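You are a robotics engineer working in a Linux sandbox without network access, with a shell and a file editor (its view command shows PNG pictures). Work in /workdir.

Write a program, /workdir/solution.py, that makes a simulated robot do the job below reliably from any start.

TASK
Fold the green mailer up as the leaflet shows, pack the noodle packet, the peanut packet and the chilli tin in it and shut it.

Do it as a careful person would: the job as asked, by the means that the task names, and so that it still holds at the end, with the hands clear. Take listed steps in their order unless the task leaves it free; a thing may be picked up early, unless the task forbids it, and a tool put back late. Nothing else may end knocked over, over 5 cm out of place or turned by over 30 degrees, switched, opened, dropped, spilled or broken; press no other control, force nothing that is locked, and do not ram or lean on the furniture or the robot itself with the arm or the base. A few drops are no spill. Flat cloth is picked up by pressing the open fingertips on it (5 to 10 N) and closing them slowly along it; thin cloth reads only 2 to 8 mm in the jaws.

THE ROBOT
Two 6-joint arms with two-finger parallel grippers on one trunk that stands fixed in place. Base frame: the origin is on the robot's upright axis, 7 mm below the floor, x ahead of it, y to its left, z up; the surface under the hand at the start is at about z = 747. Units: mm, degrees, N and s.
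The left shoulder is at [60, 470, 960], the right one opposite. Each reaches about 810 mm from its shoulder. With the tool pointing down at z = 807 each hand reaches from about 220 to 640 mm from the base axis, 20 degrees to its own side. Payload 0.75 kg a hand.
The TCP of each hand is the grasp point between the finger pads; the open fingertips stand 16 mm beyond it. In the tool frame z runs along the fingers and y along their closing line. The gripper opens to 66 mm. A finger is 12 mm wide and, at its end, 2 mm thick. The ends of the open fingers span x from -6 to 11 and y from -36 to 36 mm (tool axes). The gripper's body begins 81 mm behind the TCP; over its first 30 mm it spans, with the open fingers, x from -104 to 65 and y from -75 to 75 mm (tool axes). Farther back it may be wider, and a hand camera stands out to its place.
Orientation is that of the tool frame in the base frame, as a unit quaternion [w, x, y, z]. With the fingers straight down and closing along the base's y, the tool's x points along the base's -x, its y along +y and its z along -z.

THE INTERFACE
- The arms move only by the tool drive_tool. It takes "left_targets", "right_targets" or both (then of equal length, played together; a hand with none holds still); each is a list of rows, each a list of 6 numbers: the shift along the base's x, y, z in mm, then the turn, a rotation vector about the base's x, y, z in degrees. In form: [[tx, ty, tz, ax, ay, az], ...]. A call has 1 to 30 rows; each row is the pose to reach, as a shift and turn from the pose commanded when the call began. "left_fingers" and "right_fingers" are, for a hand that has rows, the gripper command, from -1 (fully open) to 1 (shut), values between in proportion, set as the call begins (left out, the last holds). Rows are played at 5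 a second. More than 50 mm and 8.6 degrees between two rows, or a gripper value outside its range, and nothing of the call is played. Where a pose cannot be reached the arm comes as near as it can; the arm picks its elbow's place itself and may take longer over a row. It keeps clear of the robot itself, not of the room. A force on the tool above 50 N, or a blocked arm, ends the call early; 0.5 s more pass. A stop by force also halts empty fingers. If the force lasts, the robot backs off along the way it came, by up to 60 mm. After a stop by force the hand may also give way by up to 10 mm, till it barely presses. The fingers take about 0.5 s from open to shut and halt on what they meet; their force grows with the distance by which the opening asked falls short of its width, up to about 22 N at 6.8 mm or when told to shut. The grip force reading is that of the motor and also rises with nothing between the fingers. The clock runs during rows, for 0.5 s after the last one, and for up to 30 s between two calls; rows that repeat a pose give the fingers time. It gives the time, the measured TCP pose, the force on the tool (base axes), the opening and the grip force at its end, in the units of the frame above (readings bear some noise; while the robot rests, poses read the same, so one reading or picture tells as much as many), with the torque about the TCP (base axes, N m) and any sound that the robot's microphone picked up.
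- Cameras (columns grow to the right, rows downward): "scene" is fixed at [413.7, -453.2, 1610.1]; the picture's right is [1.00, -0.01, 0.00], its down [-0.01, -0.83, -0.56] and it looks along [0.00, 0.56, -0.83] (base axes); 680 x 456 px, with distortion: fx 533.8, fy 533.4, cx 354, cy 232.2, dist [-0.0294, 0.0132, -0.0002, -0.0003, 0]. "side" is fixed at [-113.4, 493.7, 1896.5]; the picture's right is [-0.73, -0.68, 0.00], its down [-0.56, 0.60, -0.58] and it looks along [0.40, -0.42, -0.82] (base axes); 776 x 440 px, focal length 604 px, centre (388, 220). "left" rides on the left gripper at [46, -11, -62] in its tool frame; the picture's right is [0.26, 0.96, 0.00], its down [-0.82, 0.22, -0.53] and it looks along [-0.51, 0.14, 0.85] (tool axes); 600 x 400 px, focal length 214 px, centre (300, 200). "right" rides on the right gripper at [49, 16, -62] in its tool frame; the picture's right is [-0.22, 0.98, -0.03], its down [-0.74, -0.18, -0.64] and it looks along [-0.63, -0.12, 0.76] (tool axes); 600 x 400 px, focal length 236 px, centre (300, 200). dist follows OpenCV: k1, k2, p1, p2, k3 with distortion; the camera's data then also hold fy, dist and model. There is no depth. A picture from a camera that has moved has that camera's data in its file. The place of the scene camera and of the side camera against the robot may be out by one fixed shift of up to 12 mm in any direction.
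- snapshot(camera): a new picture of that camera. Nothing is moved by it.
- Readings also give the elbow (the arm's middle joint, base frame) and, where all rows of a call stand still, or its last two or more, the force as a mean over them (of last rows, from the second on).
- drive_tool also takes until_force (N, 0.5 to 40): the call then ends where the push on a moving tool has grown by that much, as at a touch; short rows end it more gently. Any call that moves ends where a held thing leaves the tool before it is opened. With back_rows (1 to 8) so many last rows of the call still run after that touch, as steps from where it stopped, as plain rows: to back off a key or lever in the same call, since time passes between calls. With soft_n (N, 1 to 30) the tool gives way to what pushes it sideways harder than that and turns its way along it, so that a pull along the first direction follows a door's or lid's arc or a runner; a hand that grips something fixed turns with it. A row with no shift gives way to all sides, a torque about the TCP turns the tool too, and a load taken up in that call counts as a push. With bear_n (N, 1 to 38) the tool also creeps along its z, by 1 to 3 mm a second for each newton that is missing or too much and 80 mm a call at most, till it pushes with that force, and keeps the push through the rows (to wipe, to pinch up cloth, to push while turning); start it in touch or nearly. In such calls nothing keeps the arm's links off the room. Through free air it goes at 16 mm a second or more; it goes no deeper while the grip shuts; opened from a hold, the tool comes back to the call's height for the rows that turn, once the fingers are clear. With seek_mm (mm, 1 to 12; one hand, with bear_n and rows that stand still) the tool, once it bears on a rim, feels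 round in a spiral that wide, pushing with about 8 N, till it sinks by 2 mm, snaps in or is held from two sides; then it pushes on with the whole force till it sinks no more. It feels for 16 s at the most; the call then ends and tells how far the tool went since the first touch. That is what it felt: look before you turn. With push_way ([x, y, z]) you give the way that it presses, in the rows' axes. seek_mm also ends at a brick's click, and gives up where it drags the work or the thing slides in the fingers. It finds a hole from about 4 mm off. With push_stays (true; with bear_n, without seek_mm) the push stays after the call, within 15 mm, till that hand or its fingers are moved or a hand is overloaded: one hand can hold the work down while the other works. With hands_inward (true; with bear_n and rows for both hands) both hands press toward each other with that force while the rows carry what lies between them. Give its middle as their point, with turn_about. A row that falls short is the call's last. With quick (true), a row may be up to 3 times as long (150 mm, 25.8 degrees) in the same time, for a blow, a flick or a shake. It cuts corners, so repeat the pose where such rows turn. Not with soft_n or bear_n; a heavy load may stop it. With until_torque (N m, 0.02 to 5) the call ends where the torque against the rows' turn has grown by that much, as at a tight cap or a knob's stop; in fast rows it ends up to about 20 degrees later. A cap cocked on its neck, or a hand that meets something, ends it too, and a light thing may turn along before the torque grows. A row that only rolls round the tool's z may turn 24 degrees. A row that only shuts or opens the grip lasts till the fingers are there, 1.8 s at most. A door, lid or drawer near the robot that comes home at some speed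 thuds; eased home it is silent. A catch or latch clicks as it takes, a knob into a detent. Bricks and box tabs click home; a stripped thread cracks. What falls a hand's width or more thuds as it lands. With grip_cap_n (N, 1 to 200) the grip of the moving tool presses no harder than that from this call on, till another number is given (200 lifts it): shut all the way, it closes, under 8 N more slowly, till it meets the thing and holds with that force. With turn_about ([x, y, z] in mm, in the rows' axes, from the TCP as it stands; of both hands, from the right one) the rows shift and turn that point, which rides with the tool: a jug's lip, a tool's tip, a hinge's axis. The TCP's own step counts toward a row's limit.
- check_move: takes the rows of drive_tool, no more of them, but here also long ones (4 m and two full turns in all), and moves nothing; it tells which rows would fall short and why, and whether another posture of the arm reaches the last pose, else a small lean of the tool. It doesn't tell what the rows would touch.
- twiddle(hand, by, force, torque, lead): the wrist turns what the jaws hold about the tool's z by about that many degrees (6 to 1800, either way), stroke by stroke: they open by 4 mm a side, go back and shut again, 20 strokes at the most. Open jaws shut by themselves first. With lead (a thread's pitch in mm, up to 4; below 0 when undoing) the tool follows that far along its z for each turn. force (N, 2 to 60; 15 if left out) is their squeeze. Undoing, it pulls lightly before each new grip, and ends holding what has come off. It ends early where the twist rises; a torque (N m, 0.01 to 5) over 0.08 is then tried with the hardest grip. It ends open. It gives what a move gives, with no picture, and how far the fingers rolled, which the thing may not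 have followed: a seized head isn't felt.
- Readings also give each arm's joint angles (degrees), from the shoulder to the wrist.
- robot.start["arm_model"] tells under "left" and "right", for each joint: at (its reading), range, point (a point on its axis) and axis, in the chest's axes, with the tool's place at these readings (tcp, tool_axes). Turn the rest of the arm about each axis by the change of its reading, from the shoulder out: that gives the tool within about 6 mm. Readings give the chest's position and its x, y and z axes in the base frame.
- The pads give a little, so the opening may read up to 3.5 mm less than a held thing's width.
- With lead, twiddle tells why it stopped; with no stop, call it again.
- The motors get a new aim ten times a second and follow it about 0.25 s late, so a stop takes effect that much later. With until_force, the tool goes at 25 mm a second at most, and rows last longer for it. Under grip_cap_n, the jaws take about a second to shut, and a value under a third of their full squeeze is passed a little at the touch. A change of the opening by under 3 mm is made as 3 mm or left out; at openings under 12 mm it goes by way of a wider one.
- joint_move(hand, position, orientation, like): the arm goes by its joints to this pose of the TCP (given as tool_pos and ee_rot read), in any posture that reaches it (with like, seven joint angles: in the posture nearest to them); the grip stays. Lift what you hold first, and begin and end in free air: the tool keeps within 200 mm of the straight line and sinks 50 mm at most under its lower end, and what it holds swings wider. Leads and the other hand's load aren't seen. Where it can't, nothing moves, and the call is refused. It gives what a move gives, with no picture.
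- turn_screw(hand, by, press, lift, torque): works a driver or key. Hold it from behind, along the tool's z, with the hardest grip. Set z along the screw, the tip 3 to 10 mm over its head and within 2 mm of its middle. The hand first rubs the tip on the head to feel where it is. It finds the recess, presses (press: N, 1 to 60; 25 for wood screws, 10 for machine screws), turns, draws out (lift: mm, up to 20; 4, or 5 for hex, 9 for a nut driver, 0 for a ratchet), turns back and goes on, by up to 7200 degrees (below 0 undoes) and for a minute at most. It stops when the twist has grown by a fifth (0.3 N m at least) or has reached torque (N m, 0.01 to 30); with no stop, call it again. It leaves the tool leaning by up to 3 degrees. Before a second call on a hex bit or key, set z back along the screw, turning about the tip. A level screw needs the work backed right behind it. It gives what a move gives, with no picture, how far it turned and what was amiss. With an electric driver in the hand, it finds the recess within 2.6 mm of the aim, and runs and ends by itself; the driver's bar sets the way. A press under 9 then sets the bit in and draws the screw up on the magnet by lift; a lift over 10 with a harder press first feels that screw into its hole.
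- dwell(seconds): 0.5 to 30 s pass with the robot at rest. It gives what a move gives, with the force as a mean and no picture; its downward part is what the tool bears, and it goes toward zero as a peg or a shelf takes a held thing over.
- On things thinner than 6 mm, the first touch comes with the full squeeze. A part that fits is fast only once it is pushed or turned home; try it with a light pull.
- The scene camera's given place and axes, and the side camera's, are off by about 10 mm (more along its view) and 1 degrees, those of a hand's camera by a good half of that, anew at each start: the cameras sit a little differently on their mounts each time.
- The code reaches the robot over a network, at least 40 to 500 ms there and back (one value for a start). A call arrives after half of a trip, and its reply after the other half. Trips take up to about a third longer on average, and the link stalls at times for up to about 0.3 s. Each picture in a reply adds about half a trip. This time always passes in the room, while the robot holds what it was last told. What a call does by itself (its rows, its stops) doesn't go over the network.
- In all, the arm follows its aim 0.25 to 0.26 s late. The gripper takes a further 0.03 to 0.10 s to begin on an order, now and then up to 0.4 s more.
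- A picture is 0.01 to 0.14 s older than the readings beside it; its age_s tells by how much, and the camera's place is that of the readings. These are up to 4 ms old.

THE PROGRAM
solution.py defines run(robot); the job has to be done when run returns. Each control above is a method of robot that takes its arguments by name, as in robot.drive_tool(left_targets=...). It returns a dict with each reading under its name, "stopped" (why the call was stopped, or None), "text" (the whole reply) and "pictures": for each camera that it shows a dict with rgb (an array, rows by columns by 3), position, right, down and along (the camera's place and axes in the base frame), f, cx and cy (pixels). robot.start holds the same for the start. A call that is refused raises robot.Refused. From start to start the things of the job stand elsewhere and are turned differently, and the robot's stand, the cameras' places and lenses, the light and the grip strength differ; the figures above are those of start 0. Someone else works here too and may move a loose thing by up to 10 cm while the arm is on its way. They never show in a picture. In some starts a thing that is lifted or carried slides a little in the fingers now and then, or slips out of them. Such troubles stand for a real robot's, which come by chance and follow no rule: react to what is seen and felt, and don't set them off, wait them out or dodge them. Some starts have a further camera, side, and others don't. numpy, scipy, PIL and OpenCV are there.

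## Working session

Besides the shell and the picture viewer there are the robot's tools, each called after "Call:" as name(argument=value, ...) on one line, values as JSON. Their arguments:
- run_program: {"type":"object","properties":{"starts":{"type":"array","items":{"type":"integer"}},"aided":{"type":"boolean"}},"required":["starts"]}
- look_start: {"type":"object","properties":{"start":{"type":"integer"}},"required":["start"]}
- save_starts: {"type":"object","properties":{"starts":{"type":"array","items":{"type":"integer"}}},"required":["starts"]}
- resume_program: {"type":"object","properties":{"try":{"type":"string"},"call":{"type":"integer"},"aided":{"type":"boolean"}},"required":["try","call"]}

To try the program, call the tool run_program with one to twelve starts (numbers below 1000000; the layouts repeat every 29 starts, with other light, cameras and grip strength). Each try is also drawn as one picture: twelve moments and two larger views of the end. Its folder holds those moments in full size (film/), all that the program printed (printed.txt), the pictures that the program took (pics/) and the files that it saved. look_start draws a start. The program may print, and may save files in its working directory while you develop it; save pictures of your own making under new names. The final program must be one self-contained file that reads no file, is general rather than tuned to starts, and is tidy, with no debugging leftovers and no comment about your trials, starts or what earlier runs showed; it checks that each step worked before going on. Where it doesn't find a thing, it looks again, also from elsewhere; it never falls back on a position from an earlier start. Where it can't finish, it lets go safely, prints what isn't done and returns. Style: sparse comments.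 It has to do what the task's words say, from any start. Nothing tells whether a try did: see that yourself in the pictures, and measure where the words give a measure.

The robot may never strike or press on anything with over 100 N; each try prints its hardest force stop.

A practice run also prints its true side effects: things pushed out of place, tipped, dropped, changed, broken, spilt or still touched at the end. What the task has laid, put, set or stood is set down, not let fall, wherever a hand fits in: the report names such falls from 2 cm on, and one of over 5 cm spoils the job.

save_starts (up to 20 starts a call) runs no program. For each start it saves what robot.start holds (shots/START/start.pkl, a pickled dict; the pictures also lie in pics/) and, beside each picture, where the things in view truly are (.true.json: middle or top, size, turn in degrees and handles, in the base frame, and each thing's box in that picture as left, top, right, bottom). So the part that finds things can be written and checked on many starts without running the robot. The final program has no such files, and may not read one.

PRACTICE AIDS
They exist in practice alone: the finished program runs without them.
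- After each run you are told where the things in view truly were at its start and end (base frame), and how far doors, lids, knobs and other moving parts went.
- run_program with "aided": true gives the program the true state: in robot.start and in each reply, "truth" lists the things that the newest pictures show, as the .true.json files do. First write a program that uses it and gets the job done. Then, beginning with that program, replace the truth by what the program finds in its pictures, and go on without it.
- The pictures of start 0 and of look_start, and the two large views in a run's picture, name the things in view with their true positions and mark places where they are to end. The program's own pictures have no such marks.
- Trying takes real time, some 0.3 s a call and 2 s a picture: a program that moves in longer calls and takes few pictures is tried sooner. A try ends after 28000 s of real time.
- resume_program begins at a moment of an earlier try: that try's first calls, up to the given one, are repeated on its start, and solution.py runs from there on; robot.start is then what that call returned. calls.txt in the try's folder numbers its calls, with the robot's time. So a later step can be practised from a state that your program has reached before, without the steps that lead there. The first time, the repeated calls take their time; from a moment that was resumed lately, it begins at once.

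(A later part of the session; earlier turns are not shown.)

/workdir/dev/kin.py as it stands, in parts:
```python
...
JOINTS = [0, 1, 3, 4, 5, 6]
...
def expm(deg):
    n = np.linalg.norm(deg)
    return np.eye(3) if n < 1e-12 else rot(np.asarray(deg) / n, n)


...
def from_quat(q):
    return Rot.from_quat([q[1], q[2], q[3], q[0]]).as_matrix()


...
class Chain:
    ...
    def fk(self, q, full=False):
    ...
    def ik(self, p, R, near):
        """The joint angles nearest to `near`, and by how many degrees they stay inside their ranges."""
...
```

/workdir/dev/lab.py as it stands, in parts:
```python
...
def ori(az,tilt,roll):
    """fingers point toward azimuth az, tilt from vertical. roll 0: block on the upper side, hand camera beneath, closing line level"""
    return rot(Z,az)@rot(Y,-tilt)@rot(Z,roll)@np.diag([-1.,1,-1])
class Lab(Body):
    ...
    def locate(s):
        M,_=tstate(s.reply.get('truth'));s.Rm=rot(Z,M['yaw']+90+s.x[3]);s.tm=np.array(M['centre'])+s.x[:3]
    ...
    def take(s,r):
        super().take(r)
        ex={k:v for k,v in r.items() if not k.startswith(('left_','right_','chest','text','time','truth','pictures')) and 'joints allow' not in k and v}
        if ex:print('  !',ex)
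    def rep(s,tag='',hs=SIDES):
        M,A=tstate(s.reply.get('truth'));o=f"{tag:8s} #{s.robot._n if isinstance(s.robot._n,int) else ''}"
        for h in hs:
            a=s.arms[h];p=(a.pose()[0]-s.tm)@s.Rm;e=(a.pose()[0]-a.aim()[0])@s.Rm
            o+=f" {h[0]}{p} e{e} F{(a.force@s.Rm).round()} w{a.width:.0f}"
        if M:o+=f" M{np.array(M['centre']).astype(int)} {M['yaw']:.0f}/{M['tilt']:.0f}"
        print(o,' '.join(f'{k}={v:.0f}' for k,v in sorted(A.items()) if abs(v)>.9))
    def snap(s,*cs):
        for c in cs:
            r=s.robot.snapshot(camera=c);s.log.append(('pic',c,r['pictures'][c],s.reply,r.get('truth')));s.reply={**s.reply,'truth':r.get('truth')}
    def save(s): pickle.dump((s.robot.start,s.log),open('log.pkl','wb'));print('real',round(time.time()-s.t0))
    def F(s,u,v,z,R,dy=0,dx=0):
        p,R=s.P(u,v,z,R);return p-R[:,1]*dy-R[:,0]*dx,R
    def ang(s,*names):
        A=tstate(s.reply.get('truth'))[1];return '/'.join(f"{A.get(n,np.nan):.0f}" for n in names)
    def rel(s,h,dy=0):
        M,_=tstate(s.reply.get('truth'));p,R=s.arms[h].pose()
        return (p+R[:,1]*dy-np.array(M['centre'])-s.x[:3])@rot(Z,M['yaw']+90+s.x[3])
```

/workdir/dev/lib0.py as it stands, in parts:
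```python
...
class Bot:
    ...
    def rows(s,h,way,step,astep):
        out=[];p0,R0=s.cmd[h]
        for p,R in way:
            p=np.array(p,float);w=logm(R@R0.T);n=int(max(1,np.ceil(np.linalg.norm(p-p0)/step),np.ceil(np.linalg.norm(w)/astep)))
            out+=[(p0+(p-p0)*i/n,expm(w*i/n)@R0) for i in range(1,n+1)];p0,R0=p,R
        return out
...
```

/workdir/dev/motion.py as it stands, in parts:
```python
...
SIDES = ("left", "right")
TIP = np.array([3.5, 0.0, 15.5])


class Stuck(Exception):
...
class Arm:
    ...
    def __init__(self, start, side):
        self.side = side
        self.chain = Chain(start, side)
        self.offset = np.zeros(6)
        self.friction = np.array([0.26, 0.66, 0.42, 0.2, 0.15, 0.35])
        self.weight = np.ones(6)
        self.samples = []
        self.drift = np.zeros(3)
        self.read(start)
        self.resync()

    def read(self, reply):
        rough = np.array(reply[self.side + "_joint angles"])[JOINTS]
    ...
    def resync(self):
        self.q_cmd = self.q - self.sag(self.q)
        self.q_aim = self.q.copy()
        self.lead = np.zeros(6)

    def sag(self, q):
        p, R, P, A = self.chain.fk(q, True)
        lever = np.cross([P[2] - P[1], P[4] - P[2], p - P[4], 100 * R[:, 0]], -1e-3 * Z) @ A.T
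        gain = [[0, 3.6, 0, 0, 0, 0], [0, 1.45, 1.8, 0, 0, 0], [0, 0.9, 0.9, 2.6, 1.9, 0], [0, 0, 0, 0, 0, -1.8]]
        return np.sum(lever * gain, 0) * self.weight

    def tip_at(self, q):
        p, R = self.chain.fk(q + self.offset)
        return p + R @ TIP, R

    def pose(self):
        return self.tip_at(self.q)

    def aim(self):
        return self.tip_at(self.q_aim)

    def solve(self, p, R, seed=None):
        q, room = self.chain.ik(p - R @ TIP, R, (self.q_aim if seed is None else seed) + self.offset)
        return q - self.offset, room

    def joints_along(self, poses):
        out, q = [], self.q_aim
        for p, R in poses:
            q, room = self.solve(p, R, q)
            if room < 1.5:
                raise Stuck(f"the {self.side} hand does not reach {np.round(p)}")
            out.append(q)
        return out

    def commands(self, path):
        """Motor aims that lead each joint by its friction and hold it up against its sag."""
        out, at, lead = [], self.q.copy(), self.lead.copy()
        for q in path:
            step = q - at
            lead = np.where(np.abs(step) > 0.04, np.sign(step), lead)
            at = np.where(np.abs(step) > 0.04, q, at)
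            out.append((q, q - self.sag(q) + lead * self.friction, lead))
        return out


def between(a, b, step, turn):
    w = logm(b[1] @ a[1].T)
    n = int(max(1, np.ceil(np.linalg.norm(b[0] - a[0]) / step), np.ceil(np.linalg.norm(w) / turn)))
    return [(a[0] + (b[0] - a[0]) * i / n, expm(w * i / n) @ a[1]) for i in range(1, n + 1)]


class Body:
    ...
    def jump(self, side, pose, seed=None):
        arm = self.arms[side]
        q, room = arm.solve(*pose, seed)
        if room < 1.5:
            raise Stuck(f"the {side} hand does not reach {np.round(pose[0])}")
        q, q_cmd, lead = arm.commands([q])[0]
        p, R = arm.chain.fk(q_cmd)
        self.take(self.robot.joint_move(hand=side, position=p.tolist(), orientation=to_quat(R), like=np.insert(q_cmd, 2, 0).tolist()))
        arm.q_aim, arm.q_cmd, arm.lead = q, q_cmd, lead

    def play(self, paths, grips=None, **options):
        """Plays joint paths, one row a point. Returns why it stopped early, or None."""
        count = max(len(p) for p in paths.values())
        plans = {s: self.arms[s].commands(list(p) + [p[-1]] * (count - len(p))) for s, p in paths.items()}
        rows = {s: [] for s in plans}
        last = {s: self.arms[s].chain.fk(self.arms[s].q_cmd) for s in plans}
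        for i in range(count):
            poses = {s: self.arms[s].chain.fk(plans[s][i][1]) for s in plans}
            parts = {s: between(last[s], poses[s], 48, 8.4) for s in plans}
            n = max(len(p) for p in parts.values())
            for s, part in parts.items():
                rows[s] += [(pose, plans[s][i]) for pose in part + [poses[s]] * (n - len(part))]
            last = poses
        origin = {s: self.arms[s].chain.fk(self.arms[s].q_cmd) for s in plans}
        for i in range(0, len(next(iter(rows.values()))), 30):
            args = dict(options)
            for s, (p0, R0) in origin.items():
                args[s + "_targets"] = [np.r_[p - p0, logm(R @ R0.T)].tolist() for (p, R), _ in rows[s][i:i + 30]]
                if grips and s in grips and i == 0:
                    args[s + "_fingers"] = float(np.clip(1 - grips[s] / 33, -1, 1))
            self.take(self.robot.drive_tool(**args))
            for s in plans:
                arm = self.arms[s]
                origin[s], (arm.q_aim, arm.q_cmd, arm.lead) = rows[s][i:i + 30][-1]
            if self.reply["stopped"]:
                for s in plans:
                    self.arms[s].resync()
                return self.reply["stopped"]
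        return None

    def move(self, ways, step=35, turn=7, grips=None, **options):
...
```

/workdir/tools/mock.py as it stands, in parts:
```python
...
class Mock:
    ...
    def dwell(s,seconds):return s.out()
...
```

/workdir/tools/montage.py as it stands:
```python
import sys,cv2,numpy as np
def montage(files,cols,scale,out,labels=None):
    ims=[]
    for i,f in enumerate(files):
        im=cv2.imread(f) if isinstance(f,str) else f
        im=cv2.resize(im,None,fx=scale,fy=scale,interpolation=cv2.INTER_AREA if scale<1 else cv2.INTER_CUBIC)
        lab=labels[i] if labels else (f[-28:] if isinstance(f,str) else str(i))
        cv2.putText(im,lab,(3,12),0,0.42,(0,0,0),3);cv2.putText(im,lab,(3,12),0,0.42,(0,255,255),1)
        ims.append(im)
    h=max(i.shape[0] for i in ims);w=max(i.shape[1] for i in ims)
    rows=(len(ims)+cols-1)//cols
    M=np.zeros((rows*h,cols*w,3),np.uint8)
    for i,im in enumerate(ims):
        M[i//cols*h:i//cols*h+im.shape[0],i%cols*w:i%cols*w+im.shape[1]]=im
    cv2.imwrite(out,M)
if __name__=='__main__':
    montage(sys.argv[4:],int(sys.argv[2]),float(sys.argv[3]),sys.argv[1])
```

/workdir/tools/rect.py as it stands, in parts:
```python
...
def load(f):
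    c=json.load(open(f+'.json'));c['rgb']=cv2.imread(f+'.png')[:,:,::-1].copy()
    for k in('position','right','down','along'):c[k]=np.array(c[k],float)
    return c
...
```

Call:
run_program(starts=[0], aided=true)

```text
start 0: the program ran to its end; ended at 106 s after 77 calls; force stops 4, the hardest at 57 N; side effects: the hand isn't clear of kit box; picture: runs/008_start0/film.png
truly, at the start (base frame, mm): green mailer middle [368.0, -96.0, 749.0], turned -99.0 degrees; noodle packet middle [299.0, 245.0, 764.0], turned 94.0 degrees; green mailer inside top [372.0, -96.0, 750.0], turned -99.0 degrees; peanut packet middle [365.0, 238.0, 764.0], turned 97.0 degrees; chilli tin middle [504.0, 223.0, 764.0], turned 102.0 degrees; small goods board middle [394.0, 239.0, 751.0], turned -87.0 degrees; green mailer front wall middle [282.0, -81.0, 749.0], turned to 0.0 degrees (shut 90.0, open 0.0); green mailer left front ear middle [302.0, 32.0, 749.0], turned to -0.0 degrees (shut 90.0, open 0.0); green mailer left inner wall middle [400.0, 96.0, 749.0], turned to 0.0 degrees (shut 90.0, open 0.0); green mailer left outer wall middle [389.0, 28.0, 749.0], turned to -0.0 degrees (shut 90.0, open 0.0); green mailer left wall top middle [394.0, 62.0, 749.0], turned to 0.0 degrees (shut 90.0, open 0.0); green mailer right front ear middle [264.0, -195.0, 749.0], turned to -0.0 degrees (shut 90.0, open 0.0); green mailer right outer wall middle [348.0, -219.0, 749.0], turned to -0.0 degrees (shut 90.0, open 0.0); green mailer back wall middle [455.0, -110.0, 749.0], turned to -0.0 degrees (shut 90.0, open 0.0); green mailer left back ear middle [472.0, 3.0, 749.0], turned to 0.0 degrees (shut 90.0, open 0.0); green mailer right wall top middle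 [342.0, -253.0, 749.0], turned to 0.0 degrees (shut 90.0, open 0.0)
truly, at the end (base frame, mm): green mailer middle [403.0, -39.0, 749.0], turned -105.0 degrees; noodle packet middle [301.0, 256.0, 764.0], turned 98.0 degrees; green mailer inside top [407.0, -40.0, 750.0], turned -105.0 degrees; peanut packet middle [367.0, 254.0, 764.0], turned 101.0 degrees; chilli tin middle [507.0, 248.0, 764.0], turned 106.0 degrees; green mailer right inner wall middle [353.0, -227.0, 749.0], turned to 0.2 degrees (shut 90.0, open 0.0); green mailer right wall top middle [362.0, -194.0, 749.0], turned to -0.2 degrees (shut 90.0, open 0.0); green mailer front wall middle [318.0, -17.0, 749.0], turned to 0.0 degrees (shut 90.0, open 0.0); green mailer back wall middle [488.0, -62.0, 749.0], turned to -0.0 degrees (shut 90.0, open 0.0); green mailer right outer wall middle [371.0, -160.0, 749.0], turned to 0.0 degrees (shut 90.0, open 0.0); green mailer left outer wall middle [435.0, 81.0, 749.0], turned to 0.0 degrees (shut 90.0, open 0.0); green mailer left front ear middle [349.0, 94.0, 749.0], turned to 0.1 degrees (shut 90.0, open 0.0); green mailer right back ear middle [457.0, -173.0, 749.0], turned to 0.0 degrees (shut 90.0, open 0.0); green mailer left back ear middle [516.0, 49.0, 749.0], turned to 0.1 degrees (shut 90.0, open 0.0); green mailer right front ear middle [289.0, -128.0, 749.0], turned to 0.0 degrees (shut 90.0, open 0.0); green mailer left wall top middle [444.0, 115.0, 749.0], turned to -0.0 degrees (shut 90.0, open 0.0)
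truly, parts that move: green mailer front wall turns from 90 (shut) to 0 (open) degrees: 0 at the start, 0 to 0 on the way, 0 at the end; green mailer left front ear turns from 90 (shut) to 0 (open) degrees: -0 at the start, -0 to 0.1 on the way, 0.1 at the end; green mailer left inner wall turns from 90 (shut) to 0 (open) degrees: 0 at the start, 0 to 0 on the way, 0 at the end; green mailer left outer wall turns from 90 (shut) to 0 (open) degrees: -0 at the start, -0 to 0.1 on the way, 0 at the end; green mailer left wall top turns from 90 (shut) to 0 (open) degrees: 0 at the start, 0 to 0 on the way, -0 at the end; green mailer right front ear turns from 90 (shut) to 0 (open) degrees: -0 at the start, -0 to -0 on the way, 0 at the end; green mailer right outer wall turns from 90 (shut) to 0 (open) degrees: -0 at the start, -0 to 7.1 on the way, 0 at the end; green mailer back wall turns from 90 (shut) to 0 (open) degrees: -0 at the start, -0 to -0 on the way, -0 at the end
23.3    6.5] 3/1/1  ! {'stops so far': '3, the hardest at 57 N'}
   [-223.2   11.4] 4/2/2  ! {'stops so far': '3, the hardest at 57 N'}
 -> -0/1/1
  ! {'stops so far': '3, the hardest at 57 N'}
  ! {'stops so far': '3, the hardest at 57 N'}
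tilt 30 -3 -33.0 [-12.1 -12.7  28.1]
  ! {'stops so far': '3, the hardest at 57 N'}
   [-231.6   -0.5] -0/1/1  ! {'stops so far': '3, the hardest at 57 N'}
   [-231.3   -0.6] -0/1/1  ! {'stopped': 'stopped in row 2 (right hand): the force on the tool passed its limit at 51 N (the readings are from after the stop); the commanded pose is now the measured one', 'stops so far': '4, the hardest at 57 N', 'stopped in row 2 (right hand)': 'the force on the tool passed its limit at 51 N (the readings are from after the stop); the commanded pose is now the measured one'}
   [-231.6   -0.4] -0/1/1  ! {'stops so far': '4, the hardest at 57 N'}
   [-229.1   -0.2] -0/1/1  ! {'stops so far': '4, the hardest at 57 N'}
   [-224.     5.9] 0/1/1  ! {'stops so far': '4, the hardest at 57 N'}
   [-222.2   11.3] 0/1/1  ! {'stops so far': '4, the hardest at 57 N'}
 -> 0/1/1
  ! {'stops so far': '4, the hardest at 57 N'}
  ! {'stops so far': '4, the hardest at 57 N'}
tilt 15 -3 -33.0 [-10.1  -9.7  21.4]
  ! {'stops so far': '4, the hardest at 57 N'}
   [-231.8   -0.8] 0/1/1  ! {'stops so far': '4, the hardest at 57 N'}
   [-231.7   -1. ] 0/1/1  ! {'stops so far': '4, the hardest at 57 N'}
   [-231.5   -1. ] 0/1/1  ! {'stops so far': '4, the hardest at 57 N'}
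   [-224.3    3.7] 1/1/1  ! {'stops so far': '4, the hardest at 57 N'}
   [-225.3    5.7] 1/1/1  ! {'stops so far': '4, the hardest at 57 N'}
   [-222.8   11.4] 1/1/1  ! {'stops so far': '4, the hardest at 57 N'}
 -> 1/1/1
  ! {'stops so far': '4, the hardest at 57 N'}
  ! {'stops so far': '4, the hardest at 57 N'}
tilt 0 -3 -33.0 [-4.5 -5.4 13.9]
  ! {'stops so far': '4, the hardest at 57 N'}
   [-232.1    1.4] -0/-0/0  ! {'stops so far': '4, the hardest at 57 N'}
   [-232.     1.2] -0/-0/0  ! {'stops so far': '4, the hardest at 57 N'}
   [-232.5    1.5] -0/-0/0  ! {'stops so far': '4, the hardest at 57 N'}
   [-232.9    2.3] 0/-0/0  ! {'stops so far': '4, the hardest at 57 N'}
   [-231.4    5.3] 0/-0/0  ! {'stops so far': '4, the hardest at 57 N'}
   [-228.7   10.7] 0/-0/0  ! {'stops so far': '4, the hardest at 57 N'}
 -> 0/-0/0
         #78 l[-5.9 26.8  4.9] e[17.7  0.9 18.9] F[-1.  0.  0.] w0 r[  -1.  -206.2   11.6] e[-1.   0.9 -0.4] F[ 3.  5. -5.] w66 M[403 -39 749] -105/0 
real 181
```

```bash
cd /workdir; sed -i "s/'truth','pictures'))/'truth','pictures','stops so','stopped in'))/" dev/lab.py; python3 - <<'E'
import re
t=open('runs/008_start0/printed.txt').read()
t=re.sub(r"  ! \{'stops so far[^\n]*\n","",t);t=re.sub(r"  ! \{'stopped[^\n]*\n"," STOP",t)
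print(t[:1600])
E
ls runs/008_start0/film; python3 tools/montage.py view/a.png 2 1 runs/008_start0/film/0[12]*.png
```

```text
         #6 l[ 8.4 63.   4.5] e[ 8.4 -7.  18.5] F[-6.  6. 12.] w0 r[   0.4 -244.7   81.3] e[0.4 0.2 1.3] F[ 5.  0. -4.] w66 M[ 375 -104  749] -99/0 
tilt 60 -2 -33.0 [-5.8 -3.2 12.3]
   [-229.    -0.5] 0/-0/-0   [-226.4   -0.3] 0/-0/-0   [-225.    0.] 0/-0/-0   [-224.7    1.3] 0/0/0   [-224.3    6. ] 0/2/2   [-224.1   11.8] -0/5/5 -> 0/1/1
tilt 60 -5 -33.0 [-8.5 -7.8 18.5]
   [-231.3   -0.7] 0/1/1   [-229.4   -0.8] 0/1/1   [-225.7   -0.9] 0/1/1   [-210.9    3. ] 4/1/1   [-210.7    5.6] 4/2/2   [-207.3   12.9] 6/3/3 -> -0/1/1
tilt 50 -2 -33.0 [-7.7 -7.  14.5]
   [-230.3   -0.2] 0/1/1   [-229.1   -0.5] 0/1/1   [-227.4   -0.4] 0/1/1   [-214.8    1.8] 3/2/1   [-211.9    6.6] 5/2/2   [-209.3   12.5] 7/4/3 -> 0/1/1
tilt 50 -5 -33.0 [-11.  -10.8  23.8]
   [-230.4   -0.9] 0/1/1   [-229.6   -0.7] 0/1/1 STOP   [-229.2   -0.1] 0/1/1   [-212.3    1.6] 4/2/1   [-211.3    5.2] 5/2/2   [-209.8   10.5] 6/3/3 -> 0/1/1
tilt 40 -3 -33.0 [-13.5 -13.9  29.9]
   [-232.6   -0.7] 0/1/1 STOP   [-232.2   -0.1] 0/1/1 STOP   [-232.3   -0.3] 0/1/1   [-223.8    0.1] 0/1/1   [-223.3    6.5] 3/1/1   [-223.2   11.4] 4/2/2 -> -0/1/1
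tilt 30 -3 -33.0 [-12.1 -12.7  28.1]
   [-231.6   -0.5] -0/1/1   [-231.3   -0.6] -0/1/1 STOP   [-231.6   -0.4] -0/1/1   [-229.1   -0.2] -0/1/1   [-224.     5.9] 0/1/1   [-222.2   11.3] 0/1/1 -> 0/1/1
tilt 15 -3 -33.0 [-10.1  -9.7  21.4]
   [-231.8   -0.8] 0/1/1   [-231.7   -1. ] 0/1/1   [-231.5   -1. ] 0/1/1   [-224.3    3.7] 1/1/1   [-225.3    5.7] 1/1/1   [-222.8   11.4] 1/1/1 -> 1/1/1
tilt 0 -3 -33.0 [-4.5 -5.4 13.9]
   [-232.1    1.4] -0/-0/0   [-232.     1.2] -0/-0/0   [-23
00_0s.png
01_11s.png
02_17s.png
03_28s.png
04_40s.png
05_51s.png
06_58s.png
07_72s.png
08_83s.png
09_94s.png
10_100s.png
11_106s.png
```

View /workdir/view/a.png

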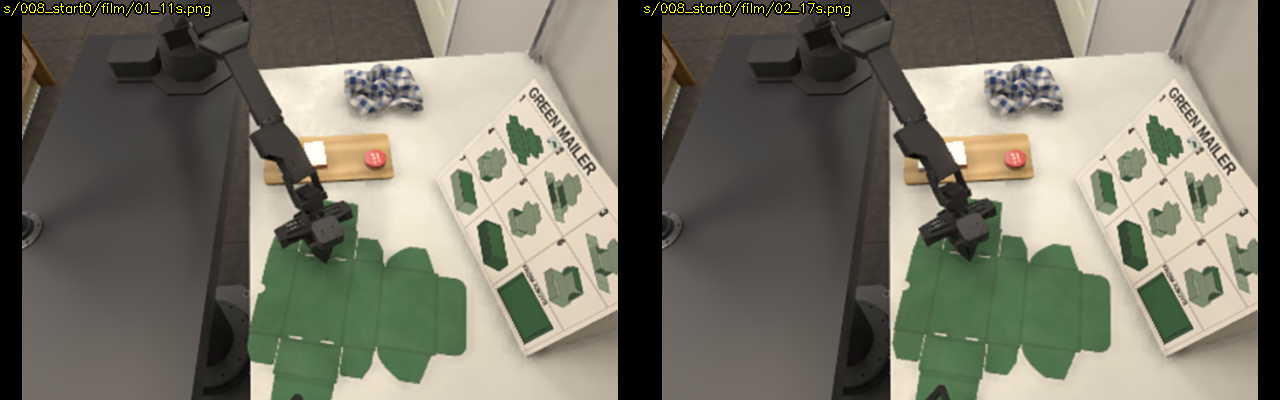

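```bash
cd /workdir; cat > tools/stiff.py <<'E'
import sys;sys.path.insert(0,'/workdir/dev')
from kin import *
import pickle
np.set_printoptions(precision=2,suppress=True,linewidth=170)
def lev(ch,q):
    p,R,P,A=ch.fk(q,True)
    g=np.array([0,0,-1e-3])
    return np.array([[np.cross(P[2]-P[1],g)@A[j]*(j==1),np.cross(P[4]-P[2],g)@A[j]*(j in(1,2)),np.cross(p-P[4],g)@A[j]*(j<5),np.cross(R[:,0]*100,g)@A[j], (P[2]-P[1])[2]*1e-3*(j==1)] for j in range(6)])
for run in ('runs/004_start0','runs/004_start12'):
  st,log=pickle.load(open(run+'/log.pkl','rb'))
  for h in('left','right'):
    ch=Chain(st,h);rows=[]
    for i,l in enumerate(log):
        if l[0]=='pic' and l[1]==h:
            r=l[3];q=np.array(r[h+'_joint angles'])[JOINTS];p,R=log[i-1][1][h]
            qr=ch.ik(np.array(r[h+'_tool_pos']),from_quat(r[h+'_ee_rot']),q)[0];qc=ch.ik(p,R,q)[0]
            pf,Rf,P,A=ch.fk(q,True)
            tau=np.cross(A,pf-P)@r[h+'_contact_force']*1e-3+A@r[h+'_moment']
            rows.append((qr-qc,lev(ch,q),tau))
    E,L,T=[np.array(a) for a in zip(*rows)]
    print(run,h)
    for j in range(6):
        A=np.c_[T[:,j],L[:,j]];c=np.linalg.lstsq(A,E[:,j],rcond=1e-4)[0];print('  ',j,'K',round(57.3/c[0]),c[1:],(E[:,j]-A@c).std().round(3),'tau',np.abs(T[:,j]).mean().round(2),np.abs(T[:,j]).max().round(2))
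E
python3 tools/stiff.py
```

```text
runs/004_start0 left
   0 K 427 [0. 0. 0. 0. 0.] 0.207 tau 0.69 1.91
   1 K 163 [ 8.64 -6.6   5.03  2.7   2.83] 0.602 tau 0.92 2.68
   2 K 358 [-0.    1.58  1.19 -0.64  0.  ] 0.29 tau 2.12 3.7
   3 K -296 [0.   0.   4.39 0.03 0.  ] 0.207 tau 0.22 0.54
   4 K -2029 [0.   0.   2.55 0.29 0.  ] 0.224 tau 1.54 3.44
   5 K 19 [ 0.    0.    0.   -3.46  0.  ] 0.302 tau 0.08 0.2
runs/004_start0 right
   0 K 990 [0. 0. 0. 0. 0.] 0.208 tau 0.42 1.69
   1 K 237 [ 1.84 -0.27 -0.01 -0.39  2.75] 0.525 tau 0.65 1.98
   2 K 455 [-0.    2.19 -1.32  0.21  0.  ] 0.207 tau 2.09 3.18
   3 K -291 [0.   0.   2.98 0.58 0.  ] 0.225 tau 0.18 0.63
   4 K 1658 [-0.    0.    1.79 -0.62  0.  ] 0.188 tau 1.32 2.54
   5 K 15 [ 0.    0.    0.   -1.13  0.  ] 0.253 tau 0.08 0.19
runs/004_start12 left
   0 K 466 [0. 0. 0. 0. 0.] 0.333 tau 0.69 2.34
   1 K 3391 [ 4.36 -4.87  0.14  3.33  7.88] 0.494 tau 1.0 3.01
   2 K 418 [-0.    2.44 -0.99 -0.86  0.  ] 0.227 tau 2.39 4.41
   3 K -456 [ 0.    0.    2.19 -0.28  0.  ] 0.376 tau 0.27 0.53
   4 K 1934 [0.   0.   2.13 1.34 0.  ] 0.214 tau 1.62 3.34
   5 K 28 [ 0.    0.    0.   -0.69  0.  ] 0.41 tau 0.08 0.17
runs/004_start12 right
   0 K -998 [0. 0. 0. 0. 0.] 0.31 tau 0.42 1.19
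   1 K 804 [-4.81  6.76  0.88 -0.62 -0.63] 0.495 tau 0.8 2.44
   2 K 333 [-0.    1.63  0.82 -0.89  0.  ] 0.234 tau 2.51 3.83
   3 K -437 [ 0.    0.    3.66 -0.48  0.  ] 0.192 tau 0.19 0.5
   4 K 3630 [0.   0.   3.14 0.67 0.  ] 0.217 tau 1.6 3.08
   5 K 19 [ 0.   0.   0.  -1.5  0. ] 0.184 tau 0.09 0.16
```

```bash
cd /workdir; cat > solution.py <<'E'
import sys; sys.path.insert(0,'/workdir/dev')
from lab import *
def run(robot):
    b=Lab(robot);P=b.P;F=b.F;a=b.arms['right'];data=[]
    for (u,v),R in(((150,-230),ori(20,0,0)),((150,-230),ori(20,40,90)),((60,-260),ori(110,35,0))):
        b.jump('right',P(u,v,60,R))
        b.move({'right':[P(u,v,10,R)]},grips={'right':0})
        for du,dv,z in((0,0,-1),(0,0,-4),(0,0,-8),(6,0,-8),(-6,0,-8),(0,0,-8),(0,8,-8),(0,-8,-8),(0,0,-8),(0,0,-4),(0,0,4),(0,0,40)):
            if b.move({'right':[P(u+du,v+dv,z,R)]*3},step=5):continue
            data.append((a.q.copy(),a.q_cmd.copy(),a.sag(a.q),b.reply))
    pickle.dump(data,open('k.pkl','wb'))
    L=ori(-55,25,0);R=ori(90,55,-90);dy=-33
    b.jump('right',P(0,-245,80,R))
    b.jump('left',P(0,40,80,L))
    b.snap('right')
    b.move({'left':[P(0,40,20,L)],'right':[F(0,-240,25,R,dy)]},grips={'left':0,'right':66})
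    b.move({'left':[P(0,40,3,L),P(-4,44,-8,L)]},step=6);b.rep();b.locate()
    b.move({'right':[F(0,-232,3,R,dy),F(0,-230,-2,R,dy)]},step=5)
    b.move({'right':[F(0,-214,-2,R,dy),F(0,-212,3,R,dy),F(0,-205,15,R,dy)]},step=2);b.rep('under',['right'])
    def arc(t,r=108):
        return F(0,-93.3-r*np.cos(np.radians(t)),r*np.sin(np.radians(t)),R,dy)
    last=8
    for t in(20,35,10,35,50,65,45,25,10,65,80,95,110,90,70,50,30,10):
        b.move({'right':[arc(x) for x in np.linspace(last,t,2+abs(t-last)//6)[1:]]},step=15);last=t;b.rep(str(t),['right'])
    b.save()
E
./mk
```

```text
ok 67
```

Call:
run_program(starts=[0], aided=true)

```text
start 0: the program ran to its end; ended at 100 s after 67 calls; force stops 0; side effects: kit box is still touched; picture: runs/009_start0/film.png
truly, at the start (base frame, mm): green mailer middle [368.0, -96.0, 749.0], turned -99.0 degrees; noodle packet middle [299.0, 245.0, 764.0], turned 94.0 degrees; green mailer inside top [372.0, -96.0, 750.0], turned -99.0 degrees; peanut packet middle [365.0, 238.0, 764.0], turned 97.0 degrees; chilli tin middle [504.0, 223.0, 764.0], turned 102.0 degrees; small goods board middle [394.0, 239.0, 751.0], turned -87.0 degrees; green mailer front wall middle [282.0, -81.0, 749.0], turned to 0.0 degrees (shut 90.0, open 0.0); green mailer left front ear middle [302.0, 32.0, 749.0], turned to -0.0 degrees (shut 90.0, open 0.0); green mailer left inner wall middle [400.0, 96.0, 749.0], turned to 0.0 degrees (shut 90.0, open 0.0); green mailer left outer wall middle [389.0, 28.0, 749.0], turned to -0.0 degrees (shut 90.0, open 0.0); green mailer left wall top middle [394.0, 62.0, 749.0], turned to 0.0 degrees (shut 90.0, open 0.0); green mailer right front ear middle [264.0, -195.0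, 749.0], turned to -0.0 degrees (shut 90.0, open 0.0); green mailer right outer wall middle [348.0, -219.0, 749.0], turned to -0.0 degrees (shut 90.0, open 0.0); green mailer back wall middle [455.0, -110.0, 749.0], turned to -0.0 degrees (shut 90.0, open 0.0); green mailer left back ear middle [472.0, 3.0, 749.0], turned to 0.0 degrees (shut 90.0, open 0.0); green mailer right wall top middle [342.0, -253.0, 749.0], turned to 0.0 degrees (shut 90.0, open 0.0)
truly, at the end (base frame, mm): green mailer middle [380.0, -85.0, 749.0], turned -100.0 degrees; noodle packet middle [299.0, 245.0, 764.0], turned 94.0 degrees; green mailer inside top [384.0, -86.0, 750.0], turned -100.0 degrees; peanut packet middle [365.0, 238.0, 764.0], turned 97.0 degrees; chilli tin middle [504.0, 223.0, 764.0], turned 102.0 degrees; green mailer right inner wall middle [346.0, -276.0, 752.0], turned to -1.3 degrees (shut 90.0, open 0.0); green mailer right wall top middle [352.0, -242.0, 749.0], turned to 6.1 degrees (shut 90.0, open 0.0); green mailer left outer wall middle [402.0, 38.0, 749.0], turned to 0.0 degrees (shut 90.0, open 0.0); green mailer front wall middle [294.0, -70.0, 749.0], turned to 0.0 degrees (shut 90.0, open 0.0); green mailer right outer wall middle [358.0, -208.0, 749.0], turned to 0.0 degrees (shut 90.0, open 0.0); green mailer back wall middle [467.0, -101.0, 749.0], turned to -0.0 degrees (shut 90.0, open 0.0); green mailer left front ear middle [315.0, 43.0, 749.0], turned to 0.0 degrees (shut 90.0, open 0.0); green mailer left back ear middle [486.0, 13.0, 749.0], turned to 0.0 degrees (shut 90.0, open 0.0); green mailer left wall top middle [408.0, 72.0, 749.0], turned to -0.0 degrees (shut 90.0, open 0.0); green mailer right front ear middle [275.0, -183.0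, 749.0], turned to 0.0 degrees (shut 90.0, open 0.0); green mailer right back ear middle [445.0, -214.0, 749.0], turned to 0.0 degrees (shut 90.0, open 0.0)
truly, parts that move: green mailer front wall turns from 90 (shut) to 0 (open) degrees: 0 at the start, 0 to 0 on the way, 0 at the end; green mailer left front ear turns from 90 (shut) to 0 (open) degrees: -0 at the start, -0 to -0 on the way, 0 at the end; green mailer left inner wall turns from 90 (shut) to 0 (open) degrees: 0 at the start, 0 to 0 on the way, -0 at the end; green mailer left outer wall turns from 90 (shut) to 0 (open) degrees: -0 at the start, -0 to -0 on the way, 0 at the end; green mailer left wall top turns from 90 (shut) to 0 (open) degrees: 0 at the start, 0 to 0 on the way, -0 at the end; green mailer right front ear turns from 90 (shut) to 0 (open) degrees: -0 at the start, -0 to -0 on the way, 0 at the end; green mailer right outer wall turns from 90 (shut) to 0 (open) degrees: -0 at the start, -0 to 9.5 on the way, 0 at the end; green mailer back wall turns from 90 (shut) to 0 (open) degrees: -0 at the start, -0 to -0 on the way, -0 at the end
         #48 l[ 1.2 37.4  4.7] e[ 5.3 -6.6 12.7] F[ 4. -7.  8.] w0 r[   0.8 -220.9   51.9] e[ 0.8  0.2 -0.2] F[-3. -2.  4.] w66 M[369 -97 749] -99/0 
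under    #50 r[   3.  -192.8   40.8] e[ 3.  -6.8 -1.3] F[ 3. -6. -5.] w66 M[380 -88 749] -100/0 innerR=5 topR=5
20       #51 r[   3.4 -181.4   64. ] e[ 3.4 -5.5 -0.1] F[ 4. -5. -6.] w66 M[382 -84 749] -100/0 innerR=14 outerR=3 topR=14
35       #52 r[   3.1 -165.8   89.9] e[ 3.1 -3.   0.9] F[-1. -5. -3.] w66 M[382 -84 749] -100/0 innerR=15 outerR=10 topR=26
10       #53 r[  -0.7 -179.9   46.6] e[-0.7  0.8  0.7] F[-4. -0.  3.] w66 M[380 -85 749] -100/0 innerR=-1 topR=6
35       #54 r[  -0.1 -162.3   90. ] e[-0.1  0.5  1. ] F[-0. -2. -6.] w66 M[380 -85 749] -100/0 innerR=-1 topR=6
50       #55 r[   0.8 -143.7  111. ] e[0.8 0.1 1.1] F[-1. -0. -5.] w66 M[380 -85 749] -100/0 innerR=-1 topR=6
65       #56 r[  -0.8 -119.5  126.2] e[-0.8  0.5  1.3] F[ 1. -1. -5.] w66 M[380 -85 749] -100/0 innerR=-1 topR=6
45       #57 r[  -0.8 -150.7  102.8] e[-0.8  0.  -0.6] F[1. 1. 4.] w66 M[380 -85 749] -100/0 innerR=-1 topR=6
25       #58 r[  -0.6 -172.1   73. ] e[-0.6  0.1  0.2] F[1. 2. 3.] w66 M[380 -85 749] -100/0 innerR=-1 topR=6
10       #59 r[   0.5 -180.7   46.7] e[0.5 0.  0.9] F[-4. -1.  4.] w66 M[380 -85 749] -100/0 innerR=-1 topR=6
65       #60 r[  -0.  -119.5  126.4] e[-0.   0.5  1.4] F[ 0. -2. -4.] w66 M[380 -85 749] -100/0 innerR=-1 topR=6
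80       #61 r[ -0.6 -93.7 132.6] e[-0.6 -0.6 -0.9] F[-4. -4.  2.] w66 M[380 -85 749] -100/0 innerR=-1 topR=6
95       #62 r[ -0.4 -65.7 134.3] e[-0.3 -0.8 -0.4] F[-4. -5.  1.] w66 M[380 -85 749] -100/0 topR=6
110      #63 r[  0.4 -37.1 127.6] e[ 0.4  0.3 -1. ] F[-5. -3.  2.] w66 M[380 -85 749] -100/0 topR=6
90       #64 r[  0.  -74.7 135.5] e[ 0.  -0.3  0.4] F[ 5.  4. -3.] w66 M[380 -85 749] -100/0 innerR=-1 topR=6
70       #65 r[  -0.1 -111.   129.6] e[-0.1  0.3  1. ] F[ 6.  3. -4.] w66 M[380 -85 749] -100/0 innerR=-1 topR=6
50       #66 r[  -0.8 -144.3  109.1] e[-0.8 -0.5 -0.7] F[1. 1. 4.] w66 M[380 -85 749] -100/0 innerR=-1 topR=6
30       #67 r[  -0.8 -168.2   80.7] e[-0.8 -0.4 -0.4] F[2. 2. 3.] w66 M[380 -85 749] -100/0 innerR=-1 topR=6
10       #68 r[   0.7 -180.8   46.1] e[ 0.7 -0.1  0.3] F[-4. -0.  4.] w66 M[380 -85 749] -100/0 innerR=-1 topR=6
real 109
```

```bash
cd /workdir; cat > tools/stiff2.py <<'E'
import sys;sys.path.insert(0,'/workdir/dev')
from kin import *
import pickle
np.set_printoptions(precision=2,suppress=True,linewidth=170)
st,_=pickle.load(open('runs/004_start0/log.pkl','rb'));ch=Chain(st,'right');h='right'
D=pickle.load(open('runs/009_start0/k.pkl','rb'));E=[];T=[];Q=[]
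for i,(q,qc,sg,r) in enumerate(D):
    pf,Rf,P,A=ch.fk(q,True)
    tau=np.cross(A,pf-P)@r[h+'_contact_force']*1e-3+A@r[h+'_moment'];E.append(q-qc-sg);T.append(tau);Q.append(q)
    if i<24 and i%12 not in(5,8):print(np.array(r[h+'_contact_force']).round(),(q-qc-sg).round(1),tau.round(1))
E,T=np.array(E),np.array(T)
for j in range(6):
    c=np.polyfit(T[:,j],E[:,j],1);c2=np.polyfit(E[:,j],T[:,j],1);print(j,57.3/c[0],57.3*c2[0])
E
python3 tools/stiff2.py
```

```text
[ 2. -0.  4.] [-0.2 -0.6 -0.4  0.1  0.1 -0.4] [-0.4 -2.1 -1.7 -0.1 -0.4 -0.1]
[-8. -2.  7.] [ 0.3 -0.9  0.5 -0.3  0.5  0. ] [ 0.2 -1.2  2.1 -0.1  1.8 -0.1]
[-12.  -2.  14.] [ 0.3 -1.4  0.5 -0.3  1.   0.7] [ 0.7 -3.5  2.1  0.2  2.7  0. ]
[-21.  -5.  19.] [ 0.6 -1.6  0.9 -0.1  1.5  0.6] [ 0.5 -4.2  4.5  0.2  4.3  0.1]
[8. 0. 2.] [-0.6 -0.1 -0.5  0.2 -0.2 -0.8] [-0.8 -2.  -3.2 -0.2 -1.3 -0.1]
[-15.  -7.  18.] [-1.  -1.7  1.  -0.4  0.8 -0.2] [-1.2 -4.6  2.8 -0.5  3.2 -0.1]
[6. 4. 1.] [ 1.1 -0.2 -0.3  0.1  0.1  0.4] [ 1.  -1.7 -2.8  0.4 -1.1  0. ]
[-10.  -3.   7.] [-0.2 -0.9  0.5  0.2  0.2 -0.5] [-0.2 -1.2  2.7 -0.1  2.1 -0. ]
[ 1. -1. -4.] [-0.2  0.6  0.3 -0.  -0.3 -0.2] [-0.5  1.4  0.5 -0.4 -0.2 -0.2]
[-0.  0. -5.] [-0.2  0.8  0.4 -0.   0.   0.2] [-0.1  2.1  1.2  0.1  0.   0.1]
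[-4. -1.  4.] [ 0.  -0.6  0.5 -1.2  0.1  0.8] [ 0.3 -0.6  1.1 -0.1  0.3 -0.1]
[-10.  -4.  13.] [-0.2 -1.   0.6 -0.2 -0.2  0.8] [-0.6 -3.2  1.8  0.2 -0.   0. ]
[-16.  -4.  22.] [-0.2 -1.6  0.7  0.6 -0.1 -0.5] [-0.  -6.1  2.2  0.1 -0.4 -0.1]
[-30.  -7.  28.] [ 0.5 -2.   1.5 -0.5 -0.3  0.7] [ 0.5 -5.8  6.7  0.2  0.8 -0.1]
[ 5. -0. -3.] [-0.6 -0.  -0.5 -0.7 -0.3  0.2] [-0.5  0.3 -1.3 -0.1 -0.4 -0.1]
[-26. -11.  30.] [-1.  -2.   1.6  0.2 -0.6  0.3] [-1.5 -6.8  5.6  0.5  0.  -0.1]
[ 3.  5. -1.] [ 1.1 -0.2 -0.6 -0.5  0.2  0.2] [ 1.7 -0.5 -1.7 -0.4 -0.3 -0. ]
[-10.  -2.  13.] [ 0.2 -1.   0.5 -0.4 -0.3  0.7] [ 0.  -3.2  1.8  0.2  0.   0.1]
[ 4.  2. -7.] [ 0.2  0.5 -0.2  0.1 -0.4  0.4] [ 0.2  2.  -0.3  0.   0.2  0.1]
[ 6.  1. -6.] [-0.2  0.5 -0.4  0.2 -0.1  0.1] [-0.2  1.6 -0.8 -0.  -0.1  0. ]
0 80.18723773809158 65.44069725166506
1 184.52711935834947 167.2202004463583
2 252.0328818427038 228.47632642992482
3 121.87152527715396 29.838082053531053
4 159.24202270602802 118.78191739054769
5 23.85051352245193 5.141225194203107
```

```bash
cd /workdir; python3 - <<'E'
s=open('dev/motion.py').read()
s=s.replace('''TIP = np.array([3.5, 0.0, 15.5])
''','''TIP = np.array([3.5, 0.0, 15.5])
STIFFNESS = np.array([70, 175, 240, 60, 135, 14]) * 1e3 * np.pi / 180
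''')
s=s.replace('''        self.read(start)
        self.resync()
''','''        self.read(start)
        self.resync()
        self.q_cmd = self.q - self.sag(self.q)
''')
s=s.replace('''        self.q_cmd = self.q - self.sag(self.q)
        self.q_aim = self.q.copy()
''','''        self.q_cmd = self.q.copy()
        self.q_aim = self.q.copy()
        self.push = np.zeros(6)
''')
s=s.replace('''        return self.tip_at(self.q_aim)
''','''        return (*self.tip_at(self.q_aim), self.push)
''')
s=s.replace('''        for p, R in poses:
            q, room = self.solve(p, R, q)''','''        for p, R, push in poses:
            q, room = self.solve(p, R, q)''').replace("            out.append(q)\n","            out.append((q, push))\n")
s=s.replace('''        for q in path:
            step''','''        for q, push in path:
            step''').replace('''            out.append((q, q - self.sag(q) + lead * self.friction, lead))''','''            out.append((q, q - self.sag(q) + lead * self.friction + self.give(q, push), lead, push))''')
s=s.replace('''    def tip_at(''','''    def give(self, q, push):
        p, R, points, axes = self.chain.fk(q, True)
        return (np.cross(axes, p + R @ TIP - points) @ push[:3] + axes @ push[3:]) / STIFFNESS

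    def tip_at(''')
s=s.replace('''    n = int(max(1, np.ceil(np.linalg.norm(b[0] - a[0]) / step), np.ceil(np.linalg.norm(w) / turn)))
    return [(a[0] + (b[0] - a[0]) * i / n, expm(w * i / n) @ a[1]) for i in range(1, n + 1)]''','''    n = int(max(1, np.ceil(np.linalg.norm(b[0] - a[0]) / step), np.ceil(np.linalg.norm(w) / turn)))
    fa, fb = (pose[2] if len(pose) > 2 else np.zeros(6) for pose in (a, b))
    return [(a[0] + (b[0] - a[0]) * k, expm(w * k) @ a[1], fa + (fb - fa) * k) for k in np.arange(1, n + 1) / n]''')
s=s.replace("arm.solve(*pose, seed)","arm.solve(*pose[:2], seed)").replace("q, q_cmd, lead = arm.commands([q])[0]","q, q_cmd, lead, arm.push = arm.commands([(q, np.zeros(6))])[0]")
s=s.replace("for s, (p0, R0) in origin.items():","for s, (p0, R0, *_) in origin.items():").replace("for (p, R), _ in rows[s][i:i + 30]]","for (p, R, *_), _ in rows[s][i:i + 30]]").replace("(arm.q_aim, arm.q_cmd, arm.lead) = rows","(arm.q_aim, arm.q_cmd, arm.lead, arm.push) = rows")
open('dev/motion.py','w').write(s)
s=open('dev/lab.py').read()
s=s.replace('''    def F(s,u,v,z,R,dy=0,dx=0):
        p,R=s.P(u,v,z,R);return p-R[:,1]*dy-R[:,0]*dx,R''','''    def F(s,u,v,z,R,dy=0,dx=0,f=(0,0,0)):
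        p,R=s.P(u,v,z,R);o=R[:,1]*dy+R[:,0]*dx;f=s.Rm@f;return p-o,R,np.r_[f,np.cross(o,f)]''')
open('dev/lab.py','w').write(s)
E
cat > solution.py <<'E'
import sys; sys.path.insert(0,'/workdir/dev')
from lab import *
c=lambda t:np.cos(np.radians(t));s=lambda t:np.sin(np.radians(t))
def run(robot):
    b=Lab(robot);P=b.P;F=b.F;a=b.arms['right']
    L=ori(-55,35,0);R=ori(90,55,-90);dy=-33
    b.jump('right',P(80,-170,80,R))
    b.jump('left',P(88,50,80,L))
    b.snap('right')
    b.move({'left':[P(88,50,20,L)],'right':[F(80,-155,25,R,dy)]},grips={'left':0,'right':66})
    b.move({'left':[P(88,50,3,L),F(88,50,3,L,f=(0,0,-12))]},step=6);b.rep();b.locate()
    def arc(t,r,f=0,R=R,dy=dy): return F(80,-90-r*c(t),r*s(t),R,dy,f=(0,f*c(t),-f*s(t)))
    for top,f in((15,1),(15,2),(30,3),(45,3)):
        t0=float(b.ang('bearR'));t0=0 if np.isnan(t0) else t0
        b.move({'right':[arc(t0+5,60),arc(t0+.5,58)]},step=5)
        b.move({'right':[arc(t0+.5,52,f)]},step=2);print(b.rel('right',dy),a.force,end=' ')
        b.move({'right':[arc(t,52,f) for t in np.linspace(t0,top,9)[1:]]});print(top,f,b.ang('bearR','back'),b.rel('right',dy),end=' ')
        b.move({'right':[arc(top,65)]});print('->',b.ang('bearR','back'))
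    b.move({'right':[arc(1,65),arc(1,42)]},step=5);b.rep('under',['right'])
    def Rt(t): return ori(90,min(60,55) if t<110 else 55-(t-110)*.5,-90)
    for top,wait in((45,0),(60,0),(75,0),(90,0),(90,10),(105,0),(120,0)):
        b.move({'right':[arc(t,42,0,Rt(t)) for t in np.linspace(1,top,12)[1:]]});print(top,b.ang('bearR','back'),a.force,(a.pose()[0]-a.aim()[0])@b.Rm,end=' ')
        if wait:b.take(robot.dwell(seconds=wait))
        b.move({'right':[arc(t,42,0,Rt(t)) for t in np.linspace(top,1,12)[1:]]});print('->',b.ang('bearR','back'),end=' ')
        b.take(robot.dwell(seconds=5));print('->',b.ang('bearR','back'))
    b.take(robot.dwell(seconds=30));b.rep()
    b.snap('right')
    b.save()
E
./mk
```

```text
ok 46
```

Call:
run_program(starts=[0], aided=true)

```text
start 0: the program ran to its end; ended at 153 s after 46 calls; force stops 0; side effects: kit box back is still touched; kit box right back ear is still touched; picture: runs/010_start0/film.png
truly, at the start (base frame, mm): green mailer middle [368.0, -96.0, 749.0], turned -99.0 degrees; noodle packet middle [299.0, 245.0, 764.0], turned 94.0 degrees; green mailer inside top [372.0, -96.0, 750.0], turned -99.0 degrees; peanut packet middle [365.0, 238.0, 764.0], turned 97.0 degrees; chilli tin middle [504.0, 223.0, 764.0], turned 102.0 degrees; small goods board middle [394.0, 239.0, 751.0], turned -87.0 degrees; green mailer front wall middle [282.0, -81.0, 749.0], turned to 0.0 degrees (shut 90.0, open 0.0); green mailer left front ear middle [302.0, 32.0, 749.0], turned to -0.0 degrees (shut 90.0, open 0.0); green mailer left inner wall middle [400.0, 96.0, 749.0], turned to 0.0 degrees (shut 90.0, open 0.0); green mailer left outer wall middle [389.0, 28.0, 749.0], turned to -0.0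 degrees (shut 90.0, open 0.0); green mailer left wall top middle [394.0, 62.0, 749.0], turned to 0.0 degrees (shut 90.0, open 0.0); green mailer right front ear middle [264.0, -195.0, 749.0], turned to -0.0 degrees (shut 90.0, open 0.0); green mailer right outer wall middle [348.0, -219.0, 749.0], turned to -0.0 degrees (shut 90.0, open 0.0); green mailer back wall middle [455.0, -110.0, 749.0], turned to -0.0 degrees (shut 90.0, open 0.0); green mailer left back ear middle [472.0, 3.0, 749.0], turned to 0.0 degrees (shut 90.0, open 0.0); green mailer right wall top middle [342.0, -253.0, 749.0], turned to 0.0 degrees (shut 90.0, open 0.0)
truly, at the end (base frame, mm): green mailer middle [375.0, -98.0, 749.0], turned -99.0 degrees; noodle packet middle [299.0, 245.0, 764.0], turned 94.0 degrees; green mailer inside top [379.0, -99.0, 750.0], turned -99.0 degrees; peanut packet middle [365.0, 238.0, 764.0], turned 97.0 degrees; chilli tin middle [504.0, 223.0, 764.0], turned 102.0 degrees; green mailer right back ear middle [443.0, -225.0, 749.0], turned to -0.0 degrees (shut 90.0, open 0.0); green mailer back wall middle [462.0, -111.0, 749.0], turned to -0.0 degrees (shut 90.0, open 0.0); green mailer left back ear middle [478.0, 3.0, 749.0], turned to 0.0 degrees (shut 90.0, open 0.0); green mailer right outer wall middle [356.0, -221.0, 749.0], turned to 0.0 degrees (shut 90.0, open 0.0); green mailer right wall top middle [351.0, -256.0, 749.0], turned to -0.0 degrees (shut 90.0, open 0.0); green mailer left lid wing middle [564.0, -20.0, 749.0], turned to 0.0 degrees (shut 90.0, open 0.0); green mailer right lid wing middle [532.0, -229.0, 749.0], turned to 0.0 degrees (shut 90.0, open 0.0); green mailer lid middle [547.0, -124.0, 749.0], turned to 0.0 degrees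 (shut 90.0, open 0.0); green mailer left outer wall middle [394.0, 26.0, 749.0], turned to 0.0 degrees (shut 90.0, open 0.0); green mailer right inner wall middle [345.0, -290.0, 749.0], turned to -0.0 degrees (shut 90.0, open 0.0); green mailer left wall top middle [399.0, 60.0, 749.0], turned to -0.0 degrees (shut 90.0, open 0.0)
truly, parts that move: green mailer front wall turns from 90 (shut) to 0 (open) degrees: 0 at the start, 0 to 0 on the way, 0 at the end; green mailer left front ear turns from 90 (shut) to 0 (open) degrees: -0 at the start, -0 to -0 on the way, -0 at the end; green mailer left inner wall turns from 90 (shut) to 0 (open) degrees: 0 at the start, 0 to 0 on the way, -0 at the end; green mailer left outer wall turns from 90 (shut) to 0 (open) degrees: -0 at the start, -0 to -0 on the way, 0 at the end; green mailer left wall top turns from 90 (shut) to 0 (open) degrees: 0 at the start, 0 to 0 on the way, -0 at the end; green mailer right front ear turns from 90 (shut) to 0 (open) degrees: -0 at the start, -0 to -0 on the way, -0 at the end; green mailer right outer wall turns from 90 (shut) to 0 (open) degrees: -0 at the start, -0 to -0 on the way, 0 at the end; green mailer back wall turns from 90 (shut) to 0 (open) degrees: -0 at the start, -0 to -0 on the way, -0 at the end
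         #6 l[90.7 48.   5.2] e[ 2.7 -2.   2.2] F[-6.  4. 19.] w0 r[  79.4 -135.4   51.5] e[-0.6  0.7 -0.6] F[-5. -2.  4.] w66 M[371 -99 749] -99/0 
[  80.8 -142.7    1.4] [-6.3 -4.6  4.8] 15 1 1/0 [  77.7 -139.    13. ] -> 1/0
[  79.9 -142.7    1.9] [-7.4 -3.6  5.6] 15 2 0/0 [  75.6 -137.9   13.7] -> 0/0
[  79.1 -142.3    1. ] [-6.2 -5.5  4.8] 30 3 0/0 [  74.1 -131.2   26.1] -> 0/0
[  78.6 -142.5    1.3] [-5.8 -5.5  3.3] 45 3 0/0 [  74.5 -124.    35.3] -> 0/0
under    #23 r[  87.6 -121.6   27.3] e[ 7.6 -8.5 -0.5] F[-5. -8.  6.] w66 M[374 -98 749] -99/0 
45 0/-0 [-1.1 -1.  -6. ] [-0.3 -0.2  0.4] -> -0/-0 -> -0/-0
60 0/-0 [-0.3 -0.6 -5.4] [0.1 0.4 0.3] -> -0/-0 -> -0/-0
75 0/-0 [ 0.9  0.2 -5.3] [0.7 0.2 2. ] -> -0/-0 -> -0/-0
90 0/-0 [-5.7 -2.2  2.9] [0.4 0.5 0.6] -> -0/-0 -> -0/-0
90 0/-0 [-6.2 -1.8  2.6] [0.1 0.8 0.1] -> -0/-0 -> -0/-0
105 0/-0 [-5.5 -3.   4.2] [-0.3  0.6  0.5] -> -0/-0 -> -0/-0
120 0/-0 [-1.6 -0.8 -4.5] [-0.6  0.8  1.7] -> -0/-0 -> -0/-0
         #46 l[90.9 52.5  5.2] e[6.4 0.  2.2] F[-4.  4. 18.] w0 r[  80.6 -112.1   30. ] e[0.6 0.9 2.1] F[-5. -2.  6.] w66 M[375 -98 749] -99/0 
real 221
```

```bash
cd /workdir; python3 - <<'E'
s=open('solution.py').read()
i=s.index("    for top,f in");j=s.index("    def Rt")
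s=s[:i]+'''    for top,f in((15,3),(15,6),(15,9),(30,9)):
        b.locate()
        t0=float(b.ang('bearR'));t0=0 if np.isnan(t0) else t0
        b.move({'right':[arc(t0+5,60),arc(t0-.5,57)]},step=5)
        b.move({'right':[arc(t0-.7,51,f)]},step=2);print(f,b.rel('right',dy),a.force,end=' ')
        for t in np.linspace(t0,top,6)[1:]:
            b.move({'right':[arc(t,51,f)]},step=1);print(b.ang('bearR'),b.rel('right',dy)[1:],end=' ')
        b.move({'right':[arc(top,65)]});print('->',b.ang('bearR','back'))
    b.move({'right':[arc(0,65),arc(0,47)]},step=5);b.rep('under',['right'])
    if not float(b.ang('bearR'))>3:return
'''+s[j:]
open('solution.py','w').write(s)
E
./mk
```

```text
ok 38
```

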